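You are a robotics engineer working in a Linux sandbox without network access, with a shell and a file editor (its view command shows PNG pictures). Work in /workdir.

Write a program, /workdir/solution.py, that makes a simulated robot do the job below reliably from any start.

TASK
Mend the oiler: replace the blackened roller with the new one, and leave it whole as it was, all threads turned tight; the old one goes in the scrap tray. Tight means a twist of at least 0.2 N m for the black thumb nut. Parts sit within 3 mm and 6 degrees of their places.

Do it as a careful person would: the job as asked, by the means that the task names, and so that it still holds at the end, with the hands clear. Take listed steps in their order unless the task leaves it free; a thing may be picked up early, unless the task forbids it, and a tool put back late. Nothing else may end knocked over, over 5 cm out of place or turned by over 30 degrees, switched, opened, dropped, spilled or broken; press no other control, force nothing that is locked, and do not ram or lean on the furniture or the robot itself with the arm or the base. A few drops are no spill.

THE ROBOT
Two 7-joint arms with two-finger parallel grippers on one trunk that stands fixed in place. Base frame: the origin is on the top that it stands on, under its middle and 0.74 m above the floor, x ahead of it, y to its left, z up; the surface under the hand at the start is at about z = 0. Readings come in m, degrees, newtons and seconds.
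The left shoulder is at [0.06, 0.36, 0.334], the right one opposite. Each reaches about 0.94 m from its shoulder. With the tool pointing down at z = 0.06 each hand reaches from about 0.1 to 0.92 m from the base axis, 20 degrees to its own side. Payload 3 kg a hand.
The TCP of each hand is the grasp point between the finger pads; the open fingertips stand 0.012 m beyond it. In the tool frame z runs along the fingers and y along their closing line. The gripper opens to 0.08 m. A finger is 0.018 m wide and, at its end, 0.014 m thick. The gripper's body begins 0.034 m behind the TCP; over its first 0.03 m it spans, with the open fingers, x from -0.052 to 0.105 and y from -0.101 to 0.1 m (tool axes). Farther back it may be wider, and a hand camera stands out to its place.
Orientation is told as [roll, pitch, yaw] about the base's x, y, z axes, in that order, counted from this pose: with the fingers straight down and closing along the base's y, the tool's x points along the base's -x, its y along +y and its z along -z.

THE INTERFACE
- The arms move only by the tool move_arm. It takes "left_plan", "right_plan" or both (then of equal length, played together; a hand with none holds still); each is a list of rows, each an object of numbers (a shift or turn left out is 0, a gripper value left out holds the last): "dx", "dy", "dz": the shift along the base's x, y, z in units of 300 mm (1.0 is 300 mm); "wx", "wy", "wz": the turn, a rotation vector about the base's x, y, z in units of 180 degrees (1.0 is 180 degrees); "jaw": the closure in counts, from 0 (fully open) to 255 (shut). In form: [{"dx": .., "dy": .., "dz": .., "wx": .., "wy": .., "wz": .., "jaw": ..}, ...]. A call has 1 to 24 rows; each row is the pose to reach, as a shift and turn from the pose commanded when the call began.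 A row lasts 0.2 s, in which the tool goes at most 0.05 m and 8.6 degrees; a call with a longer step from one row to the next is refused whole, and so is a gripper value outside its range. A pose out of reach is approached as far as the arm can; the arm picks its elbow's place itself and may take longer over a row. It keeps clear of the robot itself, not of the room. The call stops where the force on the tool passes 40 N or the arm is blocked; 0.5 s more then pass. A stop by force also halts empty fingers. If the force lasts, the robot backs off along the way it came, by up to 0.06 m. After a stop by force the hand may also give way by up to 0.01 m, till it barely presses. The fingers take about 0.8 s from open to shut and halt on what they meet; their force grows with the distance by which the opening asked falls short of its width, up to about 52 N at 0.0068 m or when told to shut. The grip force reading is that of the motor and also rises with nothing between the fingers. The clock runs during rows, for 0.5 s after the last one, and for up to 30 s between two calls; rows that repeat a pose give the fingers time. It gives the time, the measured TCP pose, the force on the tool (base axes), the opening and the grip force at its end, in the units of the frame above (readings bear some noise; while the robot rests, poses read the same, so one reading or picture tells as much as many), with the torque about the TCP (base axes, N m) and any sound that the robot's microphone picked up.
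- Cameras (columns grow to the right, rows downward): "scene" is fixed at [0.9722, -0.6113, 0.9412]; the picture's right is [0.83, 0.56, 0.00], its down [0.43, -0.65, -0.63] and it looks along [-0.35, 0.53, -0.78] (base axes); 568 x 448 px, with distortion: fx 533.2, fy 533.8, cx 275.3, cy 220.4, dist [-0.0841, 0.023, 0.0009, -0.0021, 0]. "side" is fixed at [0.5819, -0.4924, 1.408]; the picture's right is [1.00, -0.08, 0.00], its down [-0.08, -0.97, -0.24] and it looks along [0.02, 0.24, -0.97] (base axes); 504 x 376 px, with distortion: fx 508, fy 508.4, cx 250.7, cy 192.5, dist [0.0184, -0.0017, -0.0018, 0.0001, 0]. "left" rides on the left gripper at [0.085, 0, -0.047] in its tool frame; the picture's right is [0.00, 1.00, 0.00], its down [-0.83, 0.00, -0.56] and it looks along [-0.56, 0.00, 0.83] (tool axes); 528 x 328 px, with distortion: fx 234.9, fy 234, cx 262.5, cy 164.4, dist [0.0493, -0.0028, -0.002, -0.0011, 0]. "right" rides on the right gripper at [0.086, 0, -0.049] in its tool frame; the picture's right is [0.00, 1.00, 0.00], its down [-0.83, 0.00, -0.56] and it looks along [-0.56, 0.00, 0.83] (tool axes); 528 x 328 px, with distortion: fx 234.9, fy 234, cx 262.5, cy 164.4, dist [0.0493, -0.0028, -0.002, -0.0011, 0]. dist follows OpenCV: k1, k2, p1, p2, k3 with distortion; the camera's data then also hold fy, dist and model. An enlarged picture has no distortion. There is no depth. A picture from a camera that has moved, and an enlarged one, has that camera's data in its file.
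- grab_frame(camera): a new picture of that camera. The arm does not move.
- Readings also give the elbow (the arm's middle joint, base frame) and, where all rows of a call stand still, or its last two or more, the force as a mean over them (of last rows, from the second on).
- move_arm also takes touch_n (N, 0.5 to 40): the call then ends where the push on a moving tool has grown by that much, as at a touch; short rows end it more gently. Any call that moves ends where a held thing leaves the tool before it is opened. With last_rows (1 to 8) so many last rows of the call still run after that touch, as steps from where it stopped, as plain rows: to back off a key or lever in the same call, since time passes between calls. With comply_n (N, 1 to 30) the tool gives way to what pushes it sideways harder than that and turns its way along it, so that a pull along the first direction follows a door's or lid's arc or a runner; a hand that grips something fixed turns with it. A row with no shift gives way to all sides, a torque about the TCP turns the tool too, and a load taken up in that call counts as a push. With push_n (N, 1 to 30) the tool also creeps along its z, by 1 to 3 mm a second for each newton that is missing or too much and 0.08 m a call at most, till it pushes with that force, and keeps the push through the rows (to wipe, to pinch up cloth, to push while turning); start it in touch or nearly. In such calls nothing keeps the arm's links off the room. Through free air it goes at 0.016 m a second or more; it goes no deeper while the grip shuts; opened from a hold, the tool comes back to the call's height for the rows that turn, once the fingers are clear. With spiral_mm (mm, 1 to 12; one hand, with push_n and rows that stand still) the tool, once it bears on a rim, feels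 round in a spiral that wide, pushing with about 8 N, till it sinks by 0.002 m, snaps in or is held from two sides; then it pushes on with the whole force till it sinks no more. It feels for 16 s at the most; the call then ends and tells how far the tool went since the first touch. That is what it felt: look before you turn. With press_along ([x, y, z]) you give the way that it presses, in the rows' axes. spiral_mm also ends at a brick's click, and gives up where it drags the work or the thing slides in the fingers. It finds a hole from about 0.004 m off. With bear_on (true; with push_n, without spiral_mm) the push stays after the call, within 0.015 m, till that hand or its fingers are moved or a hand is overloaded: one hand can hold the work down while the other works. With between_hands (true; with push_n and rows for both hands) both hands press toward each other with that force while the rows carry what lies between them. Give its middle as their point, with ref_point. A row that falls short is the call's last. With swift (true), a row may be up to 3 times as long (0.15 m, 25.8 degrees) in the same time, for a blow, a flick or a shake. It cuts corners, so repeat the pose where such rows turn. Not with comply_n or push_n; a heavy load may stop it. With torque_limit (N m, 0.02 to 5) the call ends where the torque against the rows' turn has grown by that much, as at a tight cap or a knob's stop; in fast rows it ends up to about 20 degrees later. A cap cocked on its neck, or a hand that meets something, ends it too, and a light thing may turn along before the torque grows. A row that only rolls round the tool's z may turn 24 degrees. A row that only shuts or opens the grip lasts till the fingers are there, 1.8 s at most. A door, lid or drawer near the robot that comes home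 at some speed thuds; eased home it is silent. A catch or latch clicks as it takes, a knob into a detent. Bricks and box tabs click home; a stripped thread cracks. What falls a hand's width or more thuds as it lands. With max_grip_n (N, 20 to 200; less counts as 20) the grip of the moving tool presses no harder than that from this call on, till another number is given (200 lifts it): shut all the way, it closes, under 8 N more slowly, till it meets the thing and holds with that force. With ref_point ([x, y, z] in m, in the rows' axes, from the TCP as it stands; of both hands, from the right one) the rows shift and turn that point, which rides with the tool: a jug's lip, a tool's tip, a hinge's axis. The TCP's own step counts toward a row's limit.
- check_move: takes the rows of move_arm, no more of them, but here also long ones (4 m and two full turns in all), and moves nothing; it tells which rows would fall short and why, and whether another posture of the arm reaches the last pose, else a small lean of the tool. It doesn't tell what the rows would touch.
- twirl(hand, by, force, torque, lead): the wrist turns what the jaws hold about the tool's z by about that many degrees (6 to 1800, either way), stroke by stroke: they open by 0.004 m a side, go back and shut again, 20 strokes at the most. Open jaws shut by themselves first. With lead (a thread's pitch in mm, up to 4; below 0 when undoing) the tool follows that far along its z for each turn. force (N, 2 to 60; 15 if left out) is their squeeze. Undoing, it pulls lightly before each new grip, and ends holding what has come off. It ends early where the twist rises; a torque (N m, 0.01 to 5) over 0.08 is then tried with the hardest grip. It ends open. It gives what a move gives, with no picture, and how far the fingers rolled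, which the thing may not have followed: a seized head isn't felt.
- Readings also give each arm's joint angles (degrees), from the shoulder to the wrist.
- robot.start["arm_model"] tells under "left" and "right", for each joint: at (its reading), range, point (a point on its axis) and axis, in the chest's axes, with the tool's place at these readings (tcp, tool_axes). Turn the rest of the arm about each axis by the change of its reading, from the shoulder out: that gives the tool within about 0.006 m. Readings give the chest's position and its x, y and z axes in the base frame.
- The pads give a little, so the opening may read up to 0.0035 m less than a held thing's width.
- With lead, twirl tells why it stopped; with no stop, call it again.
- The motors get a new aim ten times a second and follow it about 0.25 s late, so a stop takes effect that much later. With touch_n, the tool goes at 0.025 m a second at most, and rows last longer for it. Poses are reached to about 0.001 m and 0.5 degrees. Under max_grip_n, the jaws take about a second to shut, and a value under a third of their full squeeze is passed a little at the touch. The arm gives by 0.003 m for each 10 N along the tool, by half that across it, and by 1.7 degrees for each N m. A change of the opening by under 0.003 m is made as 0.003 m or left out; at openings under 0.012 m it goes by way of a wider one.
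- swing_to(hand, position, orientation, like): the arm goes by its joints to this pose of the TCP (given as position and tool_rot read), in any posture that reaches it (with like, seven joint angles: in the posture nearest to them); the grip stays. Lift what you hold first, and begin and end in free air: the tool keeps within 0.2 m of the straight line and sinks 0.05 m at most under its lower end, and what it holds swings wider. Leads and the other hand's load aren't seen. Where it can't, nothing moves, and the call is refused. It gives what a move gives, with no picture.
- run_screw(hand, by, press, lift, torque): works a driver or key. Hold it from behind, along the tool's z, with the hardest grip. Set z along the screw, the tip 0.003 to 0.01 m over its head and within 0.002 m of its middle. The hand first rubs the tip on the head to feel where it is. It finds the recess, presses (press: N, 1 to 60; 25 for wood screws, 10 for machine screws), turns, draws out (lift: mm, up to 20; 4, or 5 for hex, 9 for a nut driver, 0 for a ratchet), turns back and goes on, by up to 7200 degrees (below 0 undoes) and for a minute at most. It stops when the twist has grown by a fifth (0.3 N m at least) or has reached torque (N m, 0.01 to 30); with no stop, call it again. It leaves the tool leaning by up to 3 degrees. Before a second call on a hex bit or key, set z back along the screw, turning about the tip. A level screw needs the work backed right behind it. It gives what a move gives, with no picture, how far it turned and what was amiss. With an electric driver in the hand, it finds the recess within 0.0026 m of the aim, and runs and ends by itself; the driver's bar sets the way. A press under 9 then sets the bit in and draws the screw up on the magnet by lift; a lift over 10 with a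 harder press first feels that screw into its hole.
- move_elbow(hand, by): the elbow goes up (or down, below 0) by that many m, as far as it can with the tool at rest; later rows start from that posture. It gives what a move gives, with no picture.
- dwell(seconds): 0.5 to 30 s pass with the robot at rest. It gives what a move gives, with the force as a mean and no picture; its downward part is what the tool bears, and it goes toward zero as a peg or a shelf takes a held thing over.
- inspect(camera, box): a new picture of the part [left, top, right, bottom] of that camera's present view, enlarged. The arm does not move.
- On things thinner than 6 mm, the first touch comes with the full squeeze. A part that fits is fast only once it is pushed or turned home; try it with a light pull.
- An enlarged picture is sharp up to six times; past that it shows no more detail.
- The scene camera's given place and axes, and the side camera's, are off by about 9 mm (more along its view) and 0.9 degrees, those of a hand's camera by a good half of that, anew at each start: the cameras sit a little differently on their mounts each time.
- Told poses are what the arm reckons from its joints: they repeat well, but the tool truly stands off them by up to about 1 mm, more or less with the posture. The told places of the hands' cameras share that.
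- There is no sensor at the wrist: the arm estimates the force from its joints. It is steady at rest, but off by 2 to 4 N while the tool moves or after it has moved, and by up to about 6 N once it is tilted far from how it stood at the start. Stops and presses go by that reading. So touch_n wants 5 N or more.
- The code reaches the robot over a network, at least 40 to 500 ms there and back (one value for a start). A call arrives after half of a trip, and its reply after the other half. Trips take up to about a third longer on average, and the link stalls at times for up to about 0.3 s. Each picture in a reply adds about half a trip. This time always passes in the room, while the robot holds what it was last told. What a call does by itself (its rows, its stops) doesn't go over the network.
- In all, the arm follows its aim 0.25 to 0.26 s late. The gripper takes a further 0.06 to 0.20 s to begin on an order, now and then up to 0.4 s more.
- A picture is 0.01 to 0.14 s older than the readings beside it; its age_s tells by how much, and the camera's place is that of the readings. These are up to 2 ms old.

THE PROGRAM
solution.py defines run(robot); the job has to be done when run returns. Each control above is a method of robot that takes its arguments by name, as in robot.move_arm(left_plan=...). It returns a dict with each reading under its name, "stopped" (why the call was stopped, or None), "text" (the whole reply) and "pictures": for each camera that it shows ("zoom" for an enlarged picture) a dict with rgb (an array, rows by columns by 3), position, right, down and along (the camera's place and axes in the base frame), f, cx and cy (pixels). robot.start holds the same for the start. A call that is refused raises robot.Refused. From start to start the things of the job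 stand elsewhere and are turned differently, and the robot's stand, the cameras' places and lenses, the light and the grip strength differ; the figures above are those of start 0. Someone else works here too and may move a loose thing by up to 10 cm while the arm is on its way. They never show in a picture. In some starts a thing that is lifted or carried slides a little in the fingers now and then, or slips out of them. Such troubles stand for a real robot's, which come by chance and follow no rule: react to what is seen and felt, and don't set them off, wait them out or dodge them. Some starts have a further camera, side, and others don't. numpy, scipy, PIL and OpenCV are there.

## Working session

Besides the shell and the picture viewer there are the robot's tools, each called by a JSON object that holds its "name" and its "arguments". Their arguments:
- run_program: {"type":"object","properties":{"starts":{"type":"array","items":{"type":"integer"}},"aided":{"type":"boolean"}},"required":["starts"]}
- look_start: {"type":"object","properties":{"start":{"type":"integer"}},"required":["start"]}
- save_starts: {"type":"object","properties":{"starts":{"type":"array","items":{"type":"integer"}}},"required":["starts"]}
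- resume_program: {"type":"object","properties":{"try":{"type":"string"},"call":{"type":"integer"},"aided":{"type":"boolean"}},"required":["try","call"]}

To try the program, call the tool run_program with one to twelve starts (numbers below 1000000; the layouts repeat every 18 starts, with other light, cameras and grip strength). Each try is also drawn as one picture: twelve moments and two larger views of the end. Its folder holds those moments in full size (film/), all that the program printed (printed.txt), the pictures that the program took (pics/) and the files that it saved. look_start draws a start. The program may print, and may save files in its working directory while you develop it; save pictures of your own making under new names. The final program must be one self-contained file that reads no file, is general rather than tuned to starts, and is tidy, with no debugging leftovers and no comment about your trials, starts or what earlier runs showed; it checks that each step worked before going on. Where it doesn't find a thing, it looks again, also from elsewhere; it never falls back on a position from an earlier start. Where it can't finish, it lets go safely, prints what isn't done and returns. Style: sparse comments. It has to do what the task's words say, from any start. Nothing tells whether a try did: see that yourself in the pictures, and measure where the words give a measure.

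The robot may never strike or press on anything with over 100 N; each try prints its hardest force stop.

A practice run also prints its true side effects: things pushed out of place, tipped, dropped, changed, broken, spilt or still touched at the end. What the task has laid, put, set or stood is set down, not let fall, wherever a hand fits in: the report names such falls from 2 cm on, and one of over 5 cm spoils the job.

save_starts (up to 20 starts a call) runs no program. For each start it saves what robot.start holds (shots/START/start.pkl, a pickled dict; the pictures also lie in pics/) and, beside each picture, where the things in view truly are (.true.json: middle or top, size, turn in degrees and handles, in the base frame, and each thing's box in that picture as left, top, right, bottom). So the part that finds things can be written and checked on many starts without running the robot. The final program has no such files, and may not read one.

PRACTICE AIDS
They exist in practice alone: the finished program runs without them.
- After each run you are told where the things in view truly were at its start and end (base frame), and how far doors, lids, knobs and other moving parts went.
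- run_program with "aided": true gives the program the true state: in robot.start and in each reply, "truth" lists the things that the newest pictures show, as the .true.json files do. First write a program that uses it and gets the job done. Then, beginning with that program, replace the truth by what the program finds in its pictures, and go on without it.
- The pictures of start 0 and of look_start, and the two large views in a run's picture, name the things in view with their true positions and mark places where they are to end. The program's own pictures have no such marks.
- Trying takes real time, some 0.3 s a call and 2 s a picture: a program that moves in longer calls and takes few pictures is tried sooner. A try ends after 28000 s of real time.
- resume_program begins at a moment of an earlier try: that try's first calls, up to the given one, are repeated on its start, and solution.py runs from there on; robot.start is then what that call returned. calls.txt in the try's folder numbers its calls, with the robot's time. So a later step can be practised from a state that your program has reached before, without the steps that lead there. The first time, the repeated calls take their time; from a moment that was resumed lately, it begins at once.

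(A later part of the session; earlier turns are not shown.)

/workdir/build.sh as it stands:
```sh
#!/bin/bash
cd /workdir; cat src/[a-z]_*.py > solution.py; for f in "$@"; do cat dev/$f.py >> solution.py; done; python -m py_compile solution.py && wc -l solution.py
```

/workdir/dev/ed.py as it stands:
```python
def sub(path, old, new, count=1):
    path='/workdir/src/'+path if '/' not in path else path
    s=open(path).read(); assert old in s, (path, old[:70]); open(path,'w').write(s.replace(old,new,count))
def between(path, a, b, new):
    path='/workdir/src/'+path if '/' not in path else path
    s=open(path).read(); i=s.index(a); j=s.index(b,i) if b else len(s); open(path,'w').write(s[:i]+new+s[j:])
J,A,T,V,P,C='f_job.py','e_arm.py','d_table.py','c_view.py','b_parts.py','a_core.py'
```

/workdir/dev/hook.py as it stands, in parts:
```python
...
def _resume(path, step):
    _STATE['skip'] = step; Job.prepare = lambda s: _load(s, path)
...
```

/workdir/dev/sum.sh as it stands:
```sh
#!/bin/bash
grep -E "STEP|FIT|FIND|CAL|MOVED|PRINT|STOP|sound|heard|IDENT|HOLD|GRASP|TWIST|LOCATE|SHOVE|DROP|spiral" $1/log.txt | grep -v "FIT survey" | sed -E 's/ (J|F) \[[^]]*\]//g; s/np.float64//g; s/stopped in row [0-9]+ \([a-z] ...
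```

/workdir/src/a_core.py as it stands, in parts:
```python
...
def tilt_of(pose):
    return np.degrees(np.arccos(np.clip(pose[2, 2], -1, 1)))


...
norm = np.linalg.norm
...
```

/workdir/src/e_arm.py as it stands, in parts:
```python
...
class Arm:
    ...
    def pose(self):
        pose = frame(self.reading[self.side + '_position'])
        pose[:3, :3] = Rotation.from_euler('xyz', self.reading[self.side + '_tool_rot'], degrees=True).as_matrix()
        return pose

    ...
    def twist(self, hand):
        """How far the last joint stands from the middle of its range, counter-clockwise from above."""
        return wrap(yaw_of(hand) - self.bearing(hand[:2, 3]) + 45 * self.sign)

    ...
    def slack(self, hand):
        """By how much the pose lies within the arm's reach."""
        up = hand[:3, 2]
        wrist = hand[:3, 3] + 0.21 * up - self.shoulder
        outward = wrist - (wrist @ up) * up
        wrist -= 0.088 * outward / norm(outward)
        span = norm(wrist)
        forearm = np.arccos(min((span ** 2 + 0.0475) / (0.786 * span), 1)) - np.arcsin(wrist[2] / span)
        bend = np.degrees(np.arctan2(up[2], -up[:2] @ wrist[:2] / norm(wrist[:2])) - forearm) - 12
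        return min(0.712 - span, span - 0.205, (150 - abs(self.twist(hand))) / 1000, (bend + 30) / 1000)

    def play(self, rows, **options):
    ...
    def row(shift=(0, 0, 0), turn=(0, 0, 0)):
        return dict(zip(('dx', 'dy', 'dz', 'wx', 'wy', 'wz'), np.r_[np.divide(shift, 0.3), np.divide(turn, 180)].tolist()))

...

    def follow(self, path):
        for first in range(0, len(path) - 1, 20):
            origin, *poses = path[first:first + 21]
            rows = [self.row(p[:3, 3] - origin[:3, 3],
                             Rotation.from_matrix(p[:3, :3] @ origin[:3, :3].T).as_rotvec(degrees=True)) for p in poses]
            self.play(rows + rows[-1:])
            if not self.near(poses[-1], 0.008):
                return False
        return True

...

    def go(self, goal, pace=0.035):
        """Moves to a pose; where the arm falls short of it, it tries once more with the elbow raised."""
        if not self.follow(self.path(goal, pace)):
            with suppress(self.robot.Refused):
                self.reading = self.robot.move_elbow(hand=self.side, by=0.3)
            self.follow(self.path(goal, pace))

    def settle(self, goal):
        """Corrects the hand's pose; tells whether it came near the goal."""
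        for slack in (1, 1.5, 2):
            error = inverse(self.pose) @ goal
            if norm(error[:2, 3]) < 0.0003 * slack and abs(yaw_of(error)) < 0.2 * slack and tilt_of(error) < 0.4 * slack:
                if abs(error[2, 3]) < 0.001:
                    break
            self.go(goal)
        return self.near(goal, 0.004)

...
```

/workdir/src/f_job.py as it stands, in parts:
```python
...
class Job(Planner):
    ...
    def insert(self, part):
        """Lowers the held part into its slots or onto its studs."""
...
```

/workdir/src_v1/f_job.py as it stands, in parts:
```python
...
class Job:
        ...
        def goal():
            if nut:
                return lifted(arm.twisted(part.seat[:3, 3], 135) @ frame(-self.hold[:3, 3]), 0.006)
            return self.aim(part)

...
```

```bash
cd /workdir; grep -E "^(1[5-9]|2[0-6]) " runs/022_start80/log.txt | sed -E 's/ (F) \[[^]]*\]//g; s/Tz.*J /J /; s/right hand out of reach, approached as far as the arm can//' | cut -c1-230
```

```text
15 874.1 put_in>pick>take>grip [0.3925, -0.2538, 0.1066] [0.1, -44.7, -53.6] J [-34, -93, 114, 159, 80, 52, 52] 
16 875.6 put_in>pick>take>lift>rise>go>follow [0.3924, -0.2543, 0.1647] [0.2, -44.7, -53.6] J [-32, -95, 104, 162, 72, 57, 49] 
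17 878.7 put_in>park>travel>rise>go>follow [0.3923, -0.2545, 0.1899] [0.2, -44.7, -53.6] J [-31, -98, 99, 162, 70, 61, 47]  : row 2 (row 2: the arm would meet the robot's body; short by 0.008 m and 0.0 degrees)
18 879.8 put_in>park>travel>rise>go [0.3923, -0.2544, 0.1898] [0.2, -44.7, -53.6] J [-31, -98, 99, 162, 70, 61, 47] 
19 880.8 put_in>park>travel>rise>go>follow [0.3924, -0.2543, 0.1906] [0.2, -44.7, -53.6] J [-31, -98, 99, 162, 70, 61, 47]  : row 1 (row 1: the arm would meet the robot's body; short by 0.013 m and 0.0 degrees)
20 881.8 put_in>park>travel>go>follow [0.3924, -0.2542, 0.1906] [0.2, -44.7, -53.6] J [-31, -98, 99, 162, 70, 61, 47]  : row 1 (row 1: the arm would meet the robot's body; short by 0.012 m and 6.0 degrees)
21 882.8 put_in>park>travel>go [0.3924, -0.2542, 0.1906] [0.2, -44.7, -53.6] J [-31, -98, 99, 162, 70, 61, 47] 
22 883.8 put_in>park>travel>go>follow [0.3924, -0.2542, 0.1906] [0.2, -44.7, -53.6] J [-31, -98, 99, 162, 70, 61, 47]  : row 1 (row 1: the arm would meet the robot's body; short by 0.012 m and 6.0 degrees)
23 LOOK put_in>park>check_hold>look
24 885.4 put_in>park>set_down>go>follow [0.3924, -0.2542, 0.1906] [0.2, -44.7, -53.6] J [-31, -98, 99, 162, 70, 61, 47]  : row 1 (row 1: the arm would meet the robot's body; short by 0.013 m and 6.0 degrees)
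25 886.5 put_in>park>set_down>go [0.3924, -0.2542, 0.1906] [0.2, -44.7, -53.6] J [-31, -98, 99, 162, 70, 61, 47] 
26 887.4 put_in>park>set_down>go>follow [0.3924, -0.2542, 0.1906] [0.2, -44.7, -53.6] J [-31, -98, 99, 162, 70, 61, 47]  : row 1 (row 1: the arm would meet the robot's body; short by 0.013 m and 6.0 degrees)
```

```bash
cd /workdir; python - <<'E'
import sys; sys.path.insert(0,'dev')
from ed import *
between(A,"    def follow(self","    def settle(",'''    def go(self, goal, pace=0.035):
        path = self.path(goal, pace)
        for first in range(0, len(path) - 1, 20):
            origin, *poses = path[first:first + 21]
            rows = [self.row(p[:3, 3] - origin[:3, 3],
                             Rotation.from_matrix(p[:3, :3] @ origin[:3, :3].T).as_rotvec(degrees=True)) for p in poses]
            self.play(rows + rows[-1:])

    def near(self, goal, within):
        return norm(self.pose[:3, 3] - goal[:3, 3]) < within

''')
sub(A,"        return min(0.712 - span, span - 0.205, (150 - abs(self.twist(hand))) / 1000, (bend + 30) / 1000)",
"        folded = 0.205 + 0.002 * tilt_of(hand)\n        return min(0.712 - span, span - folded, (150 - abs(self.twist(hand))) / 1000, (bend + 30) / 1000)")
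E
cat > dev/r80.py <<'E'
_resume('/workdir/runs/021_start80/stateL333.pkl', 8)
Job.tighten = lambda s, nut: True
E
./build.sh hook r80
```

```text
1511 solution.py
```

{"name": "resume_program", "arguments": {"try": "runs/021_start80", "call": 333, "aided": true}}

```text
start 80: the program ran to its end; ended at 1185 s after 177 calls; force stops 0; side effects: none; picture: runs/023_start80/film.png
truly, at the start (base frame, m): new roller middle [0.581, -0.211, 0.015], turned -11.0 degrees; yellow upper roller middle [0.55, -0.145, 0.06], turned 0.0 degrees; oiler bridge middle [0.55, -0.145, 0.115], turned 0.0 degrees; black thumb nut middle [0.493, -0.163, 0.107], turned 0.0 degrees; black thumb nut middle [0.607, -0.127, 0.107], turned 0.0 degrees; blackened roller middle [0.55, -0.145, 0.03], turned 0.0 degrees; scrap tray top [0.815, -0.03, 0.004], turned 0.0 degrees; oiler leaflet middle [0.465, 0.169, 0.133], turned 0.0 degrees; wooden roller rest middle [0.79, -0.16, 0.016], turned 0.0 degrees
truly, at the end (base frame, m): new roller middle [0.55, -0.145, 0.03], turned 180.0 degrees; yellow upper roller middle [0.55, -0.145, 0.06], turned 0.0 degrees; oiler bridge middle [0.55, -0.145, 0.115], turned 0.0 degrees; black thumb nut middle [0.493, -0.163, 0.113], turned -20.0 degrees; black thumb nut middle [0.607, -0.127, 0.113], turned 5.0 degrees; blackened roller middle [0.804, -0.029, 0.019], turned 180.0 degrees; scrap tray top [0.815, -0.03, 0.004], turned 0.0 degrees; grey parts tray middle [0.285, -0.075, 0.008], turned 0.0 degrees; oiler leaflet middle [0.465, 0.169, 0.133], turned 0.0 degrees; wooden roller rest middle [0.79, -0.16, 0.016], turned 0.0 degrees
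[143 1114.5] the fingers missed the first thumb nut
end 177 1184.9
```

```bash
cd /workdir; dev/sum.sh runs/023_start80 170 | grep -vE "^   (FIND)|insert>lower" | sed -E 's/Tz.*STOP/STOP/; s/put_in>pick>take>//' | head -50; grep -E "^14[0-3] " runs/023_start80/log.txt | cut -c1-200
```

```text
STEP 8 wick bar put_in call 0
LOCATE wick bar call 0
   IDENT wick bar 0.72 [613.7, -235.1, 16.3, -178.8, -0.1, 171.9] tilt 179
   GRASP wick bar [-10.0, -0.3, -3.1, -180.0, -45.0, -180.0] hand [623.6, -236.7, 19.4, -1.7, 45.1, -9.3]
   HOLD wick bar [-0.9, -0.4, 3.9, -0.0, 0.9, -0.5] err [-2.0, 0.2, -4.6] 10.2 true [0.633, -0.285, 0.194] 90
22 827.0 put_in>park>set_down>lower [0.6394, -0.2947, 0.0764] [0.5, -46.4, 125.3] STOP  touch
23 828.4 put_in>park>set_down>lower [0.6395, -0.2949, 0.0764] [0.4, -46.3, 125.4] STOP  touch
LOCATE wick bar call 25
   IDENT wick bar 0.69 [636.0, -289.9, 67.0, -38.0, 89.9, 89.5] tilt 90 err [-1.0, -0.4, -0.2] -37.5 true [0.631, -0.284, 0.066] 90
   GRASP wick bar [-40.0, 0.0, 9.0, 0.0, 45.0, 180.0] hand [630.5, -282.8, 107.0, 0.1, -45.0, -52.5]
   HOLD wick bar [-1.1, 0.2, 0.6, -0.0, -0.5, 0.4] err [-0.1, -0.9, 1.0] 0.5 true [0.608, -0.35, 0.227] 5
LOCATE wick bar call 49
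   IDENT wick bar 0.77 [607.5, -351.3, 1.9, -6.5, -0.2, 37.8] tilt 7 err [0.2, 0.2, 1.4] -0.2 true [0.607, -0.351, 0.008] 0
   GRASP wick bar [-0.0, 0.9, 16.4, 0.0, 0.0, 180.0] hand [606.8, -350.5, 18.4, -6.5, -0.2, 37.8]
   HOLD wick bar [-0.2, -0.0, -2.3, -0.0, 0.0, 0.4] err [0.2, 0.3, 0.5] 0.6 true [0.549, -0.146, 0.105] 2
   FIT seat_offset wick bar 0.9 delta [2.4, -0.1, 5.9, 0.0, -1.7, 0.0] err [2.6, -0.1, 6.3] 0.0 true [0.549, -0.145, 0.082] 0
STEP 9 bridge put_in call 76
   GRASP bridge [0.0, 0.0, 30.0, 0.0, 10.0, 90.0] hand [571.7, -68.5, 30.0, 0.0, 10.0, 97.0]
   FIT confirm bridge 0.81 delta [0.4, 0.7, 0.0, 0.0, 0.0, 0.1] err [-0.9, 0.4, -0.0] 0.0 true [0.573, -0.068, 0.023] 0
   GRASP bridge [0.0, 0.0, 30.0, 0.0, 10.0, 90.0] hand [572.0, -67.8, 30.0, 0.0, 10.0, 97.0]
   SHOVE bridge None
   FIT confirm bridge 0.86 delta [-0.0, 0.1, 0.0, 0.0, 0.0, -0.0] err [-0.9, 0.5, -0.0] 0.0 true [0.573, -0.068, 0.023] 0
   HOLD bridge [-0.4, 0.2, 0.4, 0.0, 0.2, -0.1] err [-0.4, 0.7, 0.4] -0.1 true [0.728, -0.281, 0.157] 0
   GRASP bridge [0.0, 0.0, 32.0, 0.0, 0.0, 90.0] hand [729.6, -280.3, 32.0, 0.0, 0.0, 51.9]
   FIT confirm bridge 0.82 delta [-0.4, -0.4, 0.0, 0.0, 0.0, -0.0] err [-0.3, 0.5, -0.0] -0.1 true [0.729, -0.281, 0.023] 0
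   GRASP bridge [0.0, 0.0, 32.0, 0.0, 0.0, 90.0] hand [729.1, -280.4, 32.0, 0.0, 0.0, 51.9]
   FIT confirm bridge 0.77 delta [-0.2, 0.2, 0.0, 0.0, 0.0, 0.0] err [-0.5, 0.7, -0.0] -0.1 true [0.729, -0.281, 0.023] 0
   HOLD bridge [-0.1, 0.2, 0.7, 0.3, 0.2, 0.1] err [0.0, 0.8, 0.8] 0.0 true [0.549, -0.146, 0.149] 0
   FIT seat_offset bridge 0.72 delta [0.0, 0.5, 0.4, -0.0, -0.1, -0.2] err [-0.8, 0.4, 0.5] -0.2 true [0.55, -0.145, 0.115] 0
STEP 10 second thumb nut fasten call 112
   GRASP second thumb nut [0.0, 0.0, 14.5, 0.0, 0.0, -90.0] hand [472.7, -308.8, 14.5, 0.0, 0.0, 68.2]
   FIT confirm second thumb nut 0.84 delta [-0.7, -0.6, 0.0, 0.0, 0.0, -0.0] err [0.5, -0.3, 0.0] -69.8 true [0.474, -0.309, 0.007] 0
   GRASP second thumb nut [0.0, 0.0, 14.5, 0.0, 0.0, -90.0] hand [473.6, -308.5, 14.5, 0.0, 0.0, 68.2]
   FIT confirm second thumb nut 0.84 delta [-0.3, -0.3, 0.0, 0.0, 0.0, -0.0] err [0.2, -0.6, 0.0] -69.8 true [0.474, -0.309, 0.007] 0
   HOLD second thumb nut [-0.0, -0.3, 0.4, 0.0, 0.0, 0.0] err [-0.2, -0.3, 0.8] -70.6 true [0.606, -0.127, 0.132] 0
   FIT seat_offset second thumb nut 0.88 delta [0.1, 0.2, 6.4, 0.0, 0.0, -0.0] err [-0.7, 0.2, 0.4] -5.0 true [0.607, -0.127, 0.113] 0
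STEP 11 first thumb nut fasten call 132
   GRASP first thumb nut [0.0, 0.0, 14.5, 0.0, 0.0, 30.0] hand [548.1, -309.7, 14.5, 0.0, 0.0, -170.8]
   FIT confirm first thumb nut 0.83 delta [-2.2, 6.1, 0.0, 0.0, 0.0, 0.0] err [0.9, 0.5, 0.0] -62.8 true [0.549, -0.316, 0.007] 0
   GRASP first thumb nut [0.0, 0.0, 14.5, 0.0, 0.0, 30.0] hand [548.0, -316.1, 14.5, 0.0, 0.0, -170.8]
   FIT confirm first thumb nut 0.86 delta [0.1, 0.4, 0.0, 0.0, 0.0, 0.0] err [1.0, 0.8, 0.0] -62.8 true [0.549, -0.316, 0.007] 0
PRINT Trying again: the fingers missed the first thumb nut
LOCATE first thumb nut call 145
   IDENT first thumb nut 0.87 [575.5, -256.5, -0.1, -5.3, 0.4, -126.2] tilt 5 err [0.5, -0.8, -0.2] 13.8 true [0.577, -0.257, 0.007] 0
   GRASP first thumb nut [0.0, 0.0, 14.5, 0.0, 0.0, -150.0] hand [575.5, -256.5, 14.5, 0.0, 0.0, 83.8]
   FIT confirm first thumb nut 0.84 delta [0.0, 1.3, 0.0, 0.0, 0.0, 0.0] err [0.5, -0.2, 0.0] 13.8 true [0.577, -0.257, 0.007] 0
   GRASP first thumb nut [0.0, 0.0, 14.5, 0.0, 0.0, -150.0] hand [576.6, -257.2, 14.5, 0.0, 0.0, 83.8]
   FIT confirm first thumb nut 0.87 delta [-0.5, 0.2, 0.0, 0.0, 0.0, 0.0] err [-0.1, -0.0, 0.0] 13.8 true [0.577, -0.257, 0.007] 0
   HOLD first thumb nut [0.7, -0.3, 0.8, 0.0, 0.0, 0.0] err [-0.5, -0.4, -0.1] 14.3 true [0.492, -0.163, 0.133] 1
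   FIT seat_offset first thumb nut 0.85 delta [-0.0, -0.0, 6.2, 0.0, 0.0, -0.0] err [-0.8, -0.1, 0.2] 20.0 true [0.493, -0.163, 0.113] 0
140 1108.8 fasten>put_in>pick>take>descend>settle>go [0.5472, -0.3167, 0.0543] [-0.4, 0.2, -170.6] F [-1.3, -1.5, 0.1] Tz -0.07 op 0.0365 0.1 J [-139, -27, 149, 136, 36, 24, -210] 
141 1110.0 fasten>put_in>pick>take>descend>settle>go [0.548, -0.3161, 0.0544] [0.4, 0.0, -170.6] F [-0.6, -0.7, -0.8] Tz -0.14 op 0.0365 0.1 J [-138, -27, 148, 136, 35, 24, -209] 
142 1113.2 fasten>put_in>pick>take>descend>lower [0.5478, -0.3163, 0.0149] [0.4, 0.0, -170.6] F [-0.5, 0.1, 1.8] Tz -0.15 op 0.0365 0.1 J [-148, -32, 158, 135, 35, 19, -210] 
143 1114.5 fasten>put_in>pick>take>grip [0.5478, -0.3162, 0.0149] [0.4, 0.0, -170.6] F [-0.6, 0.1, 1.9] Tz -0.15 op 0.0 31.3 J [-148, -32, 158, 135, 35, 19, -210] 
```

```bash
cd /workdir; ./build.sh hook inject2
```

```text
1536 solution.py
```

{"name": "run_program", "arguments": {"starts": [76,78,82,83,84,85,86,87], "aided": true}}

```text
start 76: the program ran to its end; ended at 1173 s after 454 calls; force stops 0; side effects: none; picture: runs/024_start76/film.png
truly, at the start (base frame, m): new roller middle [0.56, -0.07, 0.015], turned -165.0 degrees; yellow upper roller middle [0.6, -0.145, 0.06], turned 0.0 degrees; red wick bar middle [0.6, -0.145, 0.082], turned 0.0 degrees; oiler bridge middle [0.6, -0.145, 0.115], turned 0.0 degrees; black thumb nut middle [0.543, -0.163, 0.107], turned 0.0 degrees; black thumb nut middle [0.657, -0.127, 0.107], turned 0.0 degrees; blackened roller middle [0.6, -0.145, 0.03], turned 0.0 degrees; scrap tray top [0.865, -0.03, 0.004], turned 0.0 degrees; oiler leaflet middle [0.475, 0.226, 0.133], turned -10.0 degrees
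truly, at the end (base frame, m): new roller middle [0.6, -0.145, 0.03], turned 180.0 degrees; yellow upper roller middle [0.599, -0.145, 0.06], turned 0.0 degrees; red wick bar middle [0.6, -0.145, 0.082], turned 0.0 degrees; oiler bridge middle [0.6, -0.145, 0.115], turned 0.0 degrees; black thumb nut middle [0.543, -0.163, 0.113], turned 7.0 degrees; black thumb nut middle [0.657, -0.127, 0.113], turned 97.0 degrees; blackened roller middle [0.854, -0.029, 0.019], turned 0.0 degrees; scrap tray top [0.865, -0.03, 0.004], turned 0.0 degrees; grey parts tray middle [0.335, -0.075, 0.008], turned 0.0 degrees; wooden roller rest middle [0.84, -0.16, 0.016], turned 0.0 degrees; oiler leaflet middle [0.475, 0.226, 0.133], turned -10.0 degrees
[91 256.9] injected
[203 515.5] injected
[250 608.6] injected
[270 682.1] the wick bar first had to be pushed into the open
end 454 1172.7

start 78: the program ran to its end; ended at 1484 s after 482 calls; force stops 3, the hardest at 40 N; side effects: none; picture: runs/024_start78/film.png
truly, at the start (base frame, m): new roller middle [0.582, -0.203, 0.015], turned 5.0 degrees; yellow upper roller middle [0.5, -0.145, 0.06], turned 0.0 degrees; oiler bridge middle [0.5, -0.145, 0.115], turned 0.0 degrees; black thumb nut middle [0.443, -0.163, 0.107], turned 0.0 degrees; black thumb nut middle [0.557, -0.127, 0.107], turned 0.0 degrees; blackened roller middle [0.5, -0.145, 0.03], turned 0.0 degrees; scrap tray top [0.765, -0.03, 0.004], turned 0.0 degrees; oiler leaflet middle [0.505, 0.209, 0.133], turned -4.0 degrees; scrap tray middle [0.765, -0.03, 0.015], turned 0.0 degrees
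truly, at the end (base frame, m): new roller middle [0.582, -0.203, 0.015], turned 5.0 degrees; yellow upper roller middle [0.5, -0.145, 0.06], turned 0.0 degrees; oiler bridge middle [0.5, -0.145, 0.115], turned 0.0 degrees; black thumb nut middle [0.516, -0.078, 0.013], turned -107.0 degrees; black thumb nut middle [0.557, -0.127, 0.107], turned 0.0 degrees; blackened roller middle [0.5, -0.145, 0.03], turned 0.0 degrees; scrap tray top [0.765, -0.03, 0.004], turned 0.0 degrees; oiler leaflet middle [0.505, 0.209, 0.133], turned -4.0 degrees; grey parts tray middle [0.235, -0.075, 0.008], turned 0.0 degrees; wooden roller rest middle [0.74, -0.16, 0.016], turned 0.0 degrees; scrap tray middle [0.765, -0.03, 0.015], turned 0.0 degrees
[53 128.4] injected
[71 190.0] the fingers did not get all the way down
[89 248.5] the fingers did not get all the way down
[107 304.5] the fingers did not get all the way down
[125 361.7] the fingers did not get all the way down
[143 420.4] the fingers did not get all the way down
[162 480.2] the fingers did not get all the way down
[180 537.1] the fingers did not get all the way down
[199 595.3] the fingers did not get all the way down
[219 659.6] the fingers did not get all the way down
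[237 715.7] the fingers did not get all the way down
[257 779.8] the fingers did not get all the way down
[276 839.6] the fingers did not get all the way down
[295 902.6] the fingers did not get all the way down
[313 959.7] the fingers did not get all the way down
[332 1018.5] the fingers did not get all the way down
[350 1077.3] the fingers did not get all the way down
[370 1138.2] the fingers did not get all the way down
[388 1194.8] the fingers did not get all the way down
[406 1252.4] the fingers did not get all the way down
[426 1313.1] the fingers did not get all the way down
[444 1368.9] the fingers did not get all the way down
[462 1425.3] the fingers did not get all the way down
[480 1480.2] the fingers did not get all the way down
[480 1480.2] Stopped, as too many tries with the first thumb nut. Not done: take off the first thumb nu
end 482 1483.8

start 82: the program ran to its end; ended at 1933 s after 744 calls; force stops 0; side effects: none; picture: runs/024_start82/film.png
truly, at the start (base frame, m): new roller middle [0.608, -0.248, 0.015], turned -175.0 degrees; yellow upper roller middle [0.5, -0.145, 0.06], turned 0.0 degrees; oiler bridge middle [0.5, -0.145, 0.115], turned 0.0 degrees; black thumb nut middle [0.443, -0.163, 0.107], turned 0.0 degrees; black thumb nut middle [0.557, -0.127, 0.107], turned 0.0 degrees; blackened roller middle [0.5, -0.145, 0.03], turned 0.0 degrees; scrap tray top [0.765, -0.03, 0.004], turned 0.0 degrees; oiler leaflet middle [0.422, 0.22, 0.133], turned 14.0 degrees
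truly, at the end (base frame, m): new roller middle [0.498, -0.145, 0.03], turned 180.0 degrees; yellow upper roller middle [0.5, -0.144, 0.06], turned 0.0 degrees; red wick bar middle [0.482, -0.089, 0.008], turned 171.0 degrees; oiler bridge middle [0.545, 0.005, 0.023], turned -45.0 degrees; black thumb nut middle [0.47, -0.311, 0.007], turned -132.0 degrees; black thumb nut middle [0.724, -0.31, 0.007], turned -39.0 degrees; blackened roller middle [0.764, -0.027, 0.019], turned 0.0 degrees; scrap tray top [0.765, -0.03, 0.004], turned 0.0 degrees; grey parts tray middle [0.235, -0.075, 0.008], turned 0.0 degrees; oiler leaflet middle [0.422, 0.22, 0.133], turned 14.0 degrees; wooden roller rest middle [0.74, -0.16, 0.016], turned 0.0 degrees
[135 296.4] injected
[203 406.9] injected
[251 489.1] injected
[274 558.8] the fingers did not get all the way down
[295 621.6] the fingers did not get all the way down
[313 680.1] the fingers did not get all the way down
[334 745.9] the fingers did not get all the way down
[354 806.2] the fingers did not get all the way down
[375 869.3] the fingers did not get all the way down
[396 929.1] the fingers did not get all the way down
[419 999.8] the fingers did not get all the way down
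[442 1079.8] the fingers did not get all the way down
[462 1138.2] the fingers did not get all the way down
[479 1195.2] the fingers did not get all the way down
[498 1257.0] the fingers did not get all the way down
[520 1316.5] the fingers did not get all the way down
[542 1387.2] the fingers did not get all the way down
[566 1457.5] the fingers did not get all the way down
[585 1514.3] the fingers did not get all the way down
[608 1584.4] the fingers did not get all the way down
[631 1642.2] the fingers did not get all the way down
[655 1698.1] the fingers did not get all the way down
[677 1755.2] the fingers did not get all the way down
[699 1817.1] the fingers did not get all the way down
[720 1878.0] the fingers did not get all the way down
[742 1928.9] the fingers did not get all the way down
[742 1928.9] Stopped, as too many tries with the wick bar. Not done: put in the wick bar, put in the br
end 744 1932.6

start 83: the program ran to its end; ended at 1007 s after 475 calls; force stops 2, the hardest at 54 N; side effects: none; picture: runs/024_start83/film.png
truly, at the start (base frame, m): new roller middle [0.727, -0.219, 0.015], turned 24.0 degrees; yellow upper roller middle [0.45, -0.145, 0.06], turned 0.0 degrees; oiler bridge middle [0.45, -0.145, 0.115], turned 0.0 degrees; black thumb nut middle [0.393, -0.163, 0.107], turned 0.0 degrees; black thumb nut middle [0.507, -0.127, 0.107], turned 0.0 degrees; blackened roller middle [0.45, -0.145, 0.03], turned 0.0 degrees; scrap tray top [0.715, -0.03, 0.004], turned 0.0 degrees; oiler leaflet middle [0.333, 0.175, 0.133], turned 2.0 degrees; scrap tray middle [0.715, -0.03, 0.015], turned 0.0 degrees; wooden roller rest middle [0.722, -0.153, 0.016], turned -3.0 degrees
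truly, at the end (base frame, m): new roller middle [0.451, -0.145, 0.03], turned 0.0 degrees; yellow upper roller middle [0.451, -0.145, 0.06], turned 0.0 degrees; oiler bridge middle [0.451, -0.144, 0.115], turned 0.0 degrees; black thumb nut middle [0.393, -0.163, 0.113], turned 16.0 degrees; black thumb nut middle [0.507, -0.127, 0.113], turned 174.0 degrees; blackened roller middle [0.715, -0.029, 0.019], turned 0.0 degrees; scrap tray top [0.715, -0.03, 0.004], turned 0.0 degrees; grey parts tray middle [0.185, -0.075, 0.008], turned 0.0 degrees; oiler leaflet middle [0.333, 0.175, 0.133], turned 2.0 degrees; wooden roller rest middle [0.722, -0.153, 0.016], turned -3.0 degrees
[49 121.0] the part slipped out of the fingers
[67 166.9] the part slipped out of the fingers
[110 280.0] injected
[153 402.4] the part slipped out of the fingers
[241 566.4] injected
[290 650.7] injected
[336 740.1] injected
[358 804.9] the wick bar first had to be pushed into the open
[404 905.7] stopped in row 6 (right hand): the force on the tool passed its limit at 54 N (the reading
end 475 1006.9

start 84: the program ran to its end; ended at 1065 s after 476 calls; force stops 0; side effects: none; picture: runs/024_start84/film.png
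truly, at the start (base frame, m): new roller middle [0.818, -0.334, 0.015], turned -119.0 degrees; yellow upper roller middle [0.6, -0.145, 0.06], turned 0.0 degrees; red wick bar middle [0.6, -0.145, 0.082], turned 0.0 degrees; oiler bridge middle [0.6, -0.145, 0.115], turned 0.0 degrees; black thumb nut middle [0.543, -0.163, 0.107], turned 0.0 degrees; black thumb nut middle [0.657, -0.127, 0.107], turned 0.0 degrees; blackened roller middle [0.6, -0.145, 0.03], turned 0.0 degrees; scrap tray top [0.865, -0.03, 0.004], turned 0.0 degrees; oiler leaflet middle [0.672, 0.222, 0.133], turned -20.0 degrees; wooden roller rest middle [0.741, -0.294, 0.016], turned 14.0 degrees; grey parts tray middle [0.335, -0.075, 0.008], turned 0.0 degrees
truly, at the end (base frame, m): new roller middle [0.6, -0.145, 0.03], turned 180.0 degrees; yellow upper roller middle [0.599, -0.145, 0.06], turned 0.0 degrees; oiler bridge middle [0.601, -0.145, 0.115], turned 0.0 degrees; black thumb nut middle [0.543, -0.163, 0.113], turned 6.0 degrees; black thumb nut middle [0.657, -0.127, 0.113], turned -119.0 degrees; blackened roller middle [0.852, -0.029, 0.019], turned -180.0 degrees; scrap tray top [0.865, -0.03, 0.004], turned 0.0 degrees; grey parts tray middle [0.335, -0.075, 0.008], turned 0.0 degrees; wooden roller rest middle [0.741, -0.294, 0.016], turned 14.0 degrees
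[118 283.1] injected
[202 443.8] injected
[250 527.1] injected
[272 596.5] the wick bar first had to be pushed into the open
[322 703.7] injected
[394 868.1] injected
end 476 1065.3

start 85: the program ran to its end; ended at 782 s after 386 calls; force stops 0; side effects: none; picture: runs/024_start85/film.png
truly, at the start (base frame, m): new roller middle [0.632, -0.064, 0.015], turned 31.0 degrees; yellow upper roller middle [0.6, -0.145, 0.06], turned 0.0 degrees; red wick bar middle [0.6, -0.145, 0.082], turned 0.0 degrees; oiler bridge middle [0.6, -0.145, 0.115], turned 0.0 degrees; black thumb nut middle [0.543, -0.163, 0.107], turned 0.0 degrees; black thumb nut middle [0.657, -0.127, 0.107], turned 0.0 degrees; blackened roller middle [0.6, -0.145, 0.03], turned 0.0 degrees; scrap tray top [0.865, -0.03, 0.004], turned 0.0 degrees; oiler leaflet middle [0.674, 0.2, 0.133], turned -1.0 degrees; grey parts tray middle [0.335, -0.075, 0.008], turned 0.0 degrees
truly, at the end (base frame, m): new roller middle [0.6, -0.145, 0.03], turned 0.0 degrees; yellow upper roller middle [0.599, -0.145, 0.06], turned 0.0 degrees; oiler bridge middle [0.6, -0.145, 0.115], turned 0.0 degrees; black thumb nut middle [0.543, -0.163, 0.113], turned 6.0 degrees; black thumb nut middle [0.657, -0.127, 0.113], turned -178.0 degrees; blackened roller middle [0.854, -0.029, 0.019], turned 0.0 degrees; scrap tray top [0.865, -0.03, 0.004], turned 0.0 degrees; grey parts tray middle [0.335, -0.075, 0.008], turned 0.0 degrees; wooden roller rest middle [0.84, -0.16, 0.016], turned 0.0 degrees; oiler leaflet middle [0.674, 0.2, 0.133], turned -1.0 degrees
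[82 208.4] injected
[121 286.2] injected
[235 514.9] injected
[278 594.5] the wick bar first had to be pushed into the open
end 386 781.5

start 86: the program ran to its end; ended at 1622 s after 732 calls; force stops 0; side effects: none; picture: runs/024_start86/film.png
truly, at the start (base frame, m): new roller middle [0.578, 0.226, 0.015], turned -126.0 degrees; yellow upper roller middle [0.495, 0.15, 0.06], turned 90.0 degrees; red wick bar middle [0.495, 0.15, 0.082], turned 90.0 degrees; oiler bridge middle [0.495, 0.15, 0.115], turned 90.0 degrees; black thumb nut middle [0.513, 0.093, 0.107], turned 90.0 degrees; black thumb nut middle [0.477, 0.207, 0.107], turned 90.0 degrees; blackened roller middle [0.495, 0.15, 0.03], turned 90.0 degrees; scrap tray top [0.38, 0.415, 0.004], turned 90.0 degrees; wooden roller rest middle [0.51, 0.39, 0.016], turned 90.0 degrees; scrap tray middle [0.38, 0.415, 0.015], turned 90.0 degrees; grey parts tray middle [0.425, -0.115, 0.008], turned 90.0 degrees; oiler leaflet middle [0.166, 0.026, 0.133], turned 92.0 degrees
truly, at the end (base frame, m): new roller middle [0.495, 0.15, 0.03], turned -90.0 degrees; yellow upper roller middle [0.494, 0.15, 0.06], turned 90.0 degrees; red wick bar middle [0.495, 0.15, 0.082], turned 90.0 degrees; oiler bridge middle [0.495, 0.151, 0.115], turned 90.0 degrees; black thumb nut middle [0.513, 0.093, 0.113], turned -26.0 degrees; black thumb nut middle [0.477, 0.207, 0.113], turned -104.0 degrees; blackened roller middle [0.38, 0.415, 0.019], turned 90.0 degrees; scrap tray top [0.38, 0.415, 0.004], turned 90.0 degrees; grey parts tray middle [0.425, -0.115, 0.008], turned 90.0 degrees; oiler leaflet middle [0.166, 0.026, 0.133], turned 92.0 degrees; wooden roller rest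 middle [0.51, 0.39, 0.016], turned 90.0 degrees
[87 218.9] injected
[127 296.1] injected
[165 392.7] injected
[244 534.8] injected
[264 581.3] the yellow roller first had to be pushed into the open
[311 674.5] the wick bar first had to be pushed into the open
[340 739.6] injected
[359 795.5] the wick bar first had to be pushed into the open
[386 861.1] the part slipped out of the fingers
[547 1235.8] the part slipped out of the fingers
[576 1288.2] injected
[614 1389.9] the part slipped out of the fingers
[680 1540.8] the part slipped out of the fingers
end 732 1622.4

start 87: the program ran to its end; ended at 2343 s after 765 calls; force stops 2, the hardest at 40 N; side effects: none; picture: runs/024_start87/film.png
truly, at the start (base frame, m): new roller middle [0.619, -0.24, 0.015], turned -37.0 degrees; yellow upper roller middle [0.6, -0.145, 0.06], turned 0.0 degrees; red wick bar middle [0.6, -0.145, 0.082], turned 0.0 degrees; oiler bridge middle [0.6, -0.145, 0.115], turned 0.0 degrees; black thumb nut middle [0.543, -0.163, 0.107], turned 0.0 degrees; black thumb nut middle [0.657, -0.127, 0.107], turned 0.0 degrees; blackened roller middle [0.6, -0.145, 0.03], turned 0.0 degrees; scrap tray top [0.798, -0.058, 0.004], turned -175.0 degrees; oiler leaflet middle [0.657, 0.238, 0.133], turned 4.0 degrees; grey parts tray middle [0.335, -0.075, 0.008], turned 0.0 degrees
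truly, at the end (base frame, m): new roller middle [0.603, -0.145, 0.03], turned -180.0 degrees; yellow upper roller middle [0.602, -0.146, 0.06], turned 0.0 degrees; red wick bar middle [0.588, -0.197, 0.008], turned -2.0 degrees; oiler bridge middle [0.75, -0.296, 0.023], turned -90.0 degrees; black thumb nut middle [0.541, -0.31, 0.007], turned -130.0 degrees; black thumb nut middle [0.465, -0.28, 0.007], turned -130.0 degrees; blackened roller middle [0.789, -0.057, 0.019], turned -175.0 degrees; scrap tray top [0.798, -0.058, 0.004], turned -175.0 degrees; wooden roller rest middle [0.84, -0.16, 0.016], turned 0.0 degrees; scrap tray middle [0.798, -0.058, 0.015], turned -175.0 degrees; grey parts tray middle [0.335, -0.075, 0.008], turned 0.0 degrees; oiler leaflet middle [0.657, 0.238, 0.133], turned 4.0 degrees
[142 335.4] injected
[251 531.1] injected
[273 609.0] the fingers did not get all the way down
[295 688.1] the fingers did not get all the way down
[316 771.3] the fingers did not get all the way down
[339 857.7] the fingers did not get all the way down
[360 939.0] the fingers did not get all the way down
[384 1024.6] the fingers did not get all the way down
[407 1102.7] the fingers did not get all the way down
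[430 1190.1] the fingers did not get all the way down
[452 1265.8] the fingers did not get all the way down
[473 1339.8] the fingers did not get all the way down
[496 1416.8] the fingers did not get all the way down
[520 1501.3] the fingers did not get all the way down
[543 1580.2] the fingers did not get all the way down
[566 1660.7] the fingers did not get all the way down
[589 1734.6] the fingers did not get all the way down
[611 1812.1] the fingers did not get all the way down
[632 1885.3] the fingers did not get all the way down
[654 1959.3] the fingers did not get all the way down
[674 2029.6] the fingers did not get all the way down
[696 2109.3] the fingers did not get all the way down
[718 2183.6] the fingers did not get all the way down
[741 2262.9] the fingers did not get all the way down
[763 2340.2] the fingers did not get all the way down
[763 2340.2] Stopped, as too many tries with the wick bar. Not done: put in the wick bar, put in the br
end 765 2342.9
```

```bash
cd /workdir; for s in 78 82 87; do echo == $s; dev/sum.sh runs/024_start$s 150 | grep -vE "^   (FIT|HOLD|FIND)|insert>lower|LOCATE|PRINT" | sed -E 's/Tz.*STOP/STOP/; s/(put_in|take_off)>pick>take>//' | tac | sed '/DROPPED/q' | tac | head -11; done; echo == 83; grep -E "^(39[6-9]|40[0-9]) |^PRINT.*54" runs/024_start83/log.txt | sed -E 's/ J \[[^]]*\]//g' | cut -c1-200
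```

```text
== 78
DROPPED first thumb nut [5.9, 70.0, 95.5, 0.0, 0.1, 177.4]
50 124.3 take_off>pick>unscrew>grip [0.5058, -0.0749, 0.1101] [0.0, 0.1, 177.3] Tz 0.06 op 0.0356 0.1  heard: thud
   IDENT first thumb nut 0.68 [509.0, -76.4, 12.2, -49.7, 88.3, -66.7] tilt 89 err [0.6, -0.5, -0.2] 40.3 true [0.516, -0.078, 0.013] 90
   GRASP first thumb nut [5.4, 0.1, 9.1, -180.0, 45.0, -178.7] hand [517.6, -79.0, 17.8, 0.0, 46.1, 163.0]
   SHOVE first thumb nut None
69 187.6 descend>lower [0.4657, -0.0636, 0.0697] [0.2, 46.1, 163.1] STOP  touch
70 188.7 descend>lower [0.4657, -0.0637, 0.0698] [0.2, 46.1, 163.0] STOP  touch
   IDENT first thumb nut 0.66 [508.8, -76.2, 12.1, -79.6, 86.1, -96.6] tilt 89 err [0.8, -0.3, -0.4] 10.4 true [0.516, -0.078, 0.013] 90
   GRASP first thumb nut [3.6, 0.2, 9.0, 180.0, -80.0, 3.8] hand [517.4, -78.8, 15.9, -0.0, -10.7, -17.0]
   SHOVE first thumb nut None
87 246.1 descend>lower [0.5023, -0.0736, 0.1001] [-0.2, -11.0, -17.0] STOP  touch
== 82
DROPPED wick bar [-16.8, 79.5, 99.6, -40.1, -0.0, -169.2]
   IDENT wick bar 0.73 [482.0, -89.4, 0.6, -0.1, -0.1, 170.8] tilt 0 err [-0.1, 0.5, 0.1] -0.2 true [0.482, -0.089, 0.008] 0
   GRASP wick bar [40.0, 0.0, 17.6, -0.0, 40.0, 0.0] hand [442.5, -83.1, 17.6, 0.0, 40.0, 170.8]
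   GRASP wick bar [40.0, -0.0, 17.6, -0.0, 40.0, -0.0] hand [443.4, -83.1, 17.6, 0.0, 40.0, 170.8]
   SHOVE wick bar None
272 556.6 descend>lower [0.4364, -0.0806, 0.0258] [0.3, 40.0, 171.1] STOP  touch
273 557.7 descend>lower [0.4364, -0.0806, 0.0258] [0.3, 40.0, 171.0] STOP  touch
   IDENT wick bar 0.74 [481.8, -88.6, 0.5, -2.8, -0.5, 170.8] tilt 3 err [0.2, -0.0, 0.0] -0.2 true [0.482, -0.089, 0.008] 0
   GRASP wick bar [40.0, -0.0, 17.6, -0.0, 40.0, -0.0] hand [442.4, -82.2, 17.6, 0.0, 40.0, 170.8]
   GRASP wick bar [40.0, -0.0, 17.6, 0.0, 40.0, -0.0] hand [443.4, -83.1, 17.6, 0.0, 40.0, 170.7]
   SHOVE wick bar None
== 87
DROPPED wick bar [-10.9, -55.7, 60.8, -0.0, -0.1, 2.4]
   IDENT wick bar 0.83 [588.8, -197.2, -0.3, 1.4, 0.3, -1.6] tilt 1 err [0.9, -0.3, -0.8] 0.4 true [0.588, -0.197, 0.008] 0
   GRASP wick bar [-40.0, 0.0, 21.1, 0.0, -30.0, -0.0] hand [548.9, -196.0, 21.1, -0.0, -30.0, -1.6]
   GRASP wick bar [-40.0, 0.0, 21.1, -0.0, -30.0, -0.0] hand [549.3, -196.2, 21.1, -0.0, -30.0, -1.7]
   SHOVE wick bar None
271 606.7 descend>lower [0.5226, -0.1949, 0.0674] [-0.1, -30.1, -1.6] STOP  touch
272 607.7 descend>lower [0.5226, -0.1947, 0.0674] [0.0, -30.1, -1.6] STOP  touch
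   IDENT wick bar 0.83 [588.8, -197.1, -0.1, 1.2, 0.2, -1.6] tilt 1 err [0.8, -0.2, -0.6] 0.4 true [0.588, -0.197, 0.008] 0
   GRASP wick bar [-40.0, -0.0, 17.4, 0.0, 30.0, 180.0] hand [548.8, -195.9, 17.4, 0.0, 30.0, 178.4]
   GRASP wick bar [-40.0, -0.0, 17.4, 0.0, 30.0, 180.0] hand [549.1, -196.4, 17.4, 0.0, 30.0, 178.4]
   SHOVE wick bar None
== 83
396 892.3 put_in>pick>take>hover>go [0.4639, -0.2963, 0.0817] [-0.2, -0.4, 44.9] F [0.1, -0.7, 0.7] Tz 0.07 op 0.0403 0.0 
397 LOOK put_in>pick>take>look
398 893.7 put_in>pick>take>descend>settle>go [0.4631, -0.2956, 0.0817] [-0.3, 0.1, 44.8] F [0.6, -0.4, 0.6] Tz 0.1 op 0.0403 0.0 
399 894.7 put_in>pick>take>descend>settle>go [0.4639, -0.2964, 0.0821] [0.3, 0.2, 44.8] F [0.5, -0.5, 0.9] Tz 0.0 op 0.0403 0.0 
400 898.1 put_in>pick>take>descend>lower [0.4643, -0.2957, 0.0327] [0.2, 0.2, 44.8] F [1.2, 0.0, 0.1] Tz 0.01 op 0.0403 0.1 
401 899.4 put_in>pick>take>grip [0.4641, -0.2957, 0.0327] [0.3, 0.2, 44.9] F [1.4, 0.0, 0.4] Tz 0.03 op 0.028 53.8 
402 901.7 put_in>pick>take>lift>rise>go [0.4643, -0.296, 0.165] [0.4, 0.1, 44.8] F [1.0, 1.0, -1.6] Tz -0.13 op 0.028 53.8 
403 903.9 put_in>pick>take>travel>go [0.4389, -0.2238, 0.1645] [0.2, 0.3, 97.0] F [0.1, -0.6, -0.7] Tz -0.06 op 0.028 54.3 
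404 905.7 put_in>pick>take>go [0.4403, -0.2227, 0.0319] [0.2, 0.2, 96.6] F [0.1, 0.2, -1.8] Tz -0.16 op 0.0276 53.9 STOP stopped in row 6 (right hand): the force on the tool passed its limit at 54 N (
PRINT Trying again: stopped in row 6 (right hand): the force on the tool passed its limit at 54 N (the readings are from after the stop); the commanded pose is now the measured one
405 907.9 recover>rise>go [0.4402, -0.2231, 0.1659] [0.3, 0.3, 96.5] F [1.8, 0.1, -2.0] Tz -0.13 op 0.0276 53.9 
406 909.3 put_in>insert>travel>go [0.4509, -0.1439, 0.1648] [0.3, 0.0, 89.9] F [1.1, -0.6, -1.1] Tz -0.06 op 0.0276 54.4 
407 910.2 put_in>insert>go [0.4503, -0.1443, 0.158] [0.0, 0.2, 90.0] F [0.9, -0.2, -1.4] Tz 0.07 op 0.0276 54.0 
408 LOOK put_in>insert>check_hold>look
409 911.7 put_in>insert>settle>go [0.4515, -0.1449, 0.1582] [0.9, 0.3, 90.4] F [0.3, -0.2, -1.5] Tz -0.02 op 0.0276 53.6 
```

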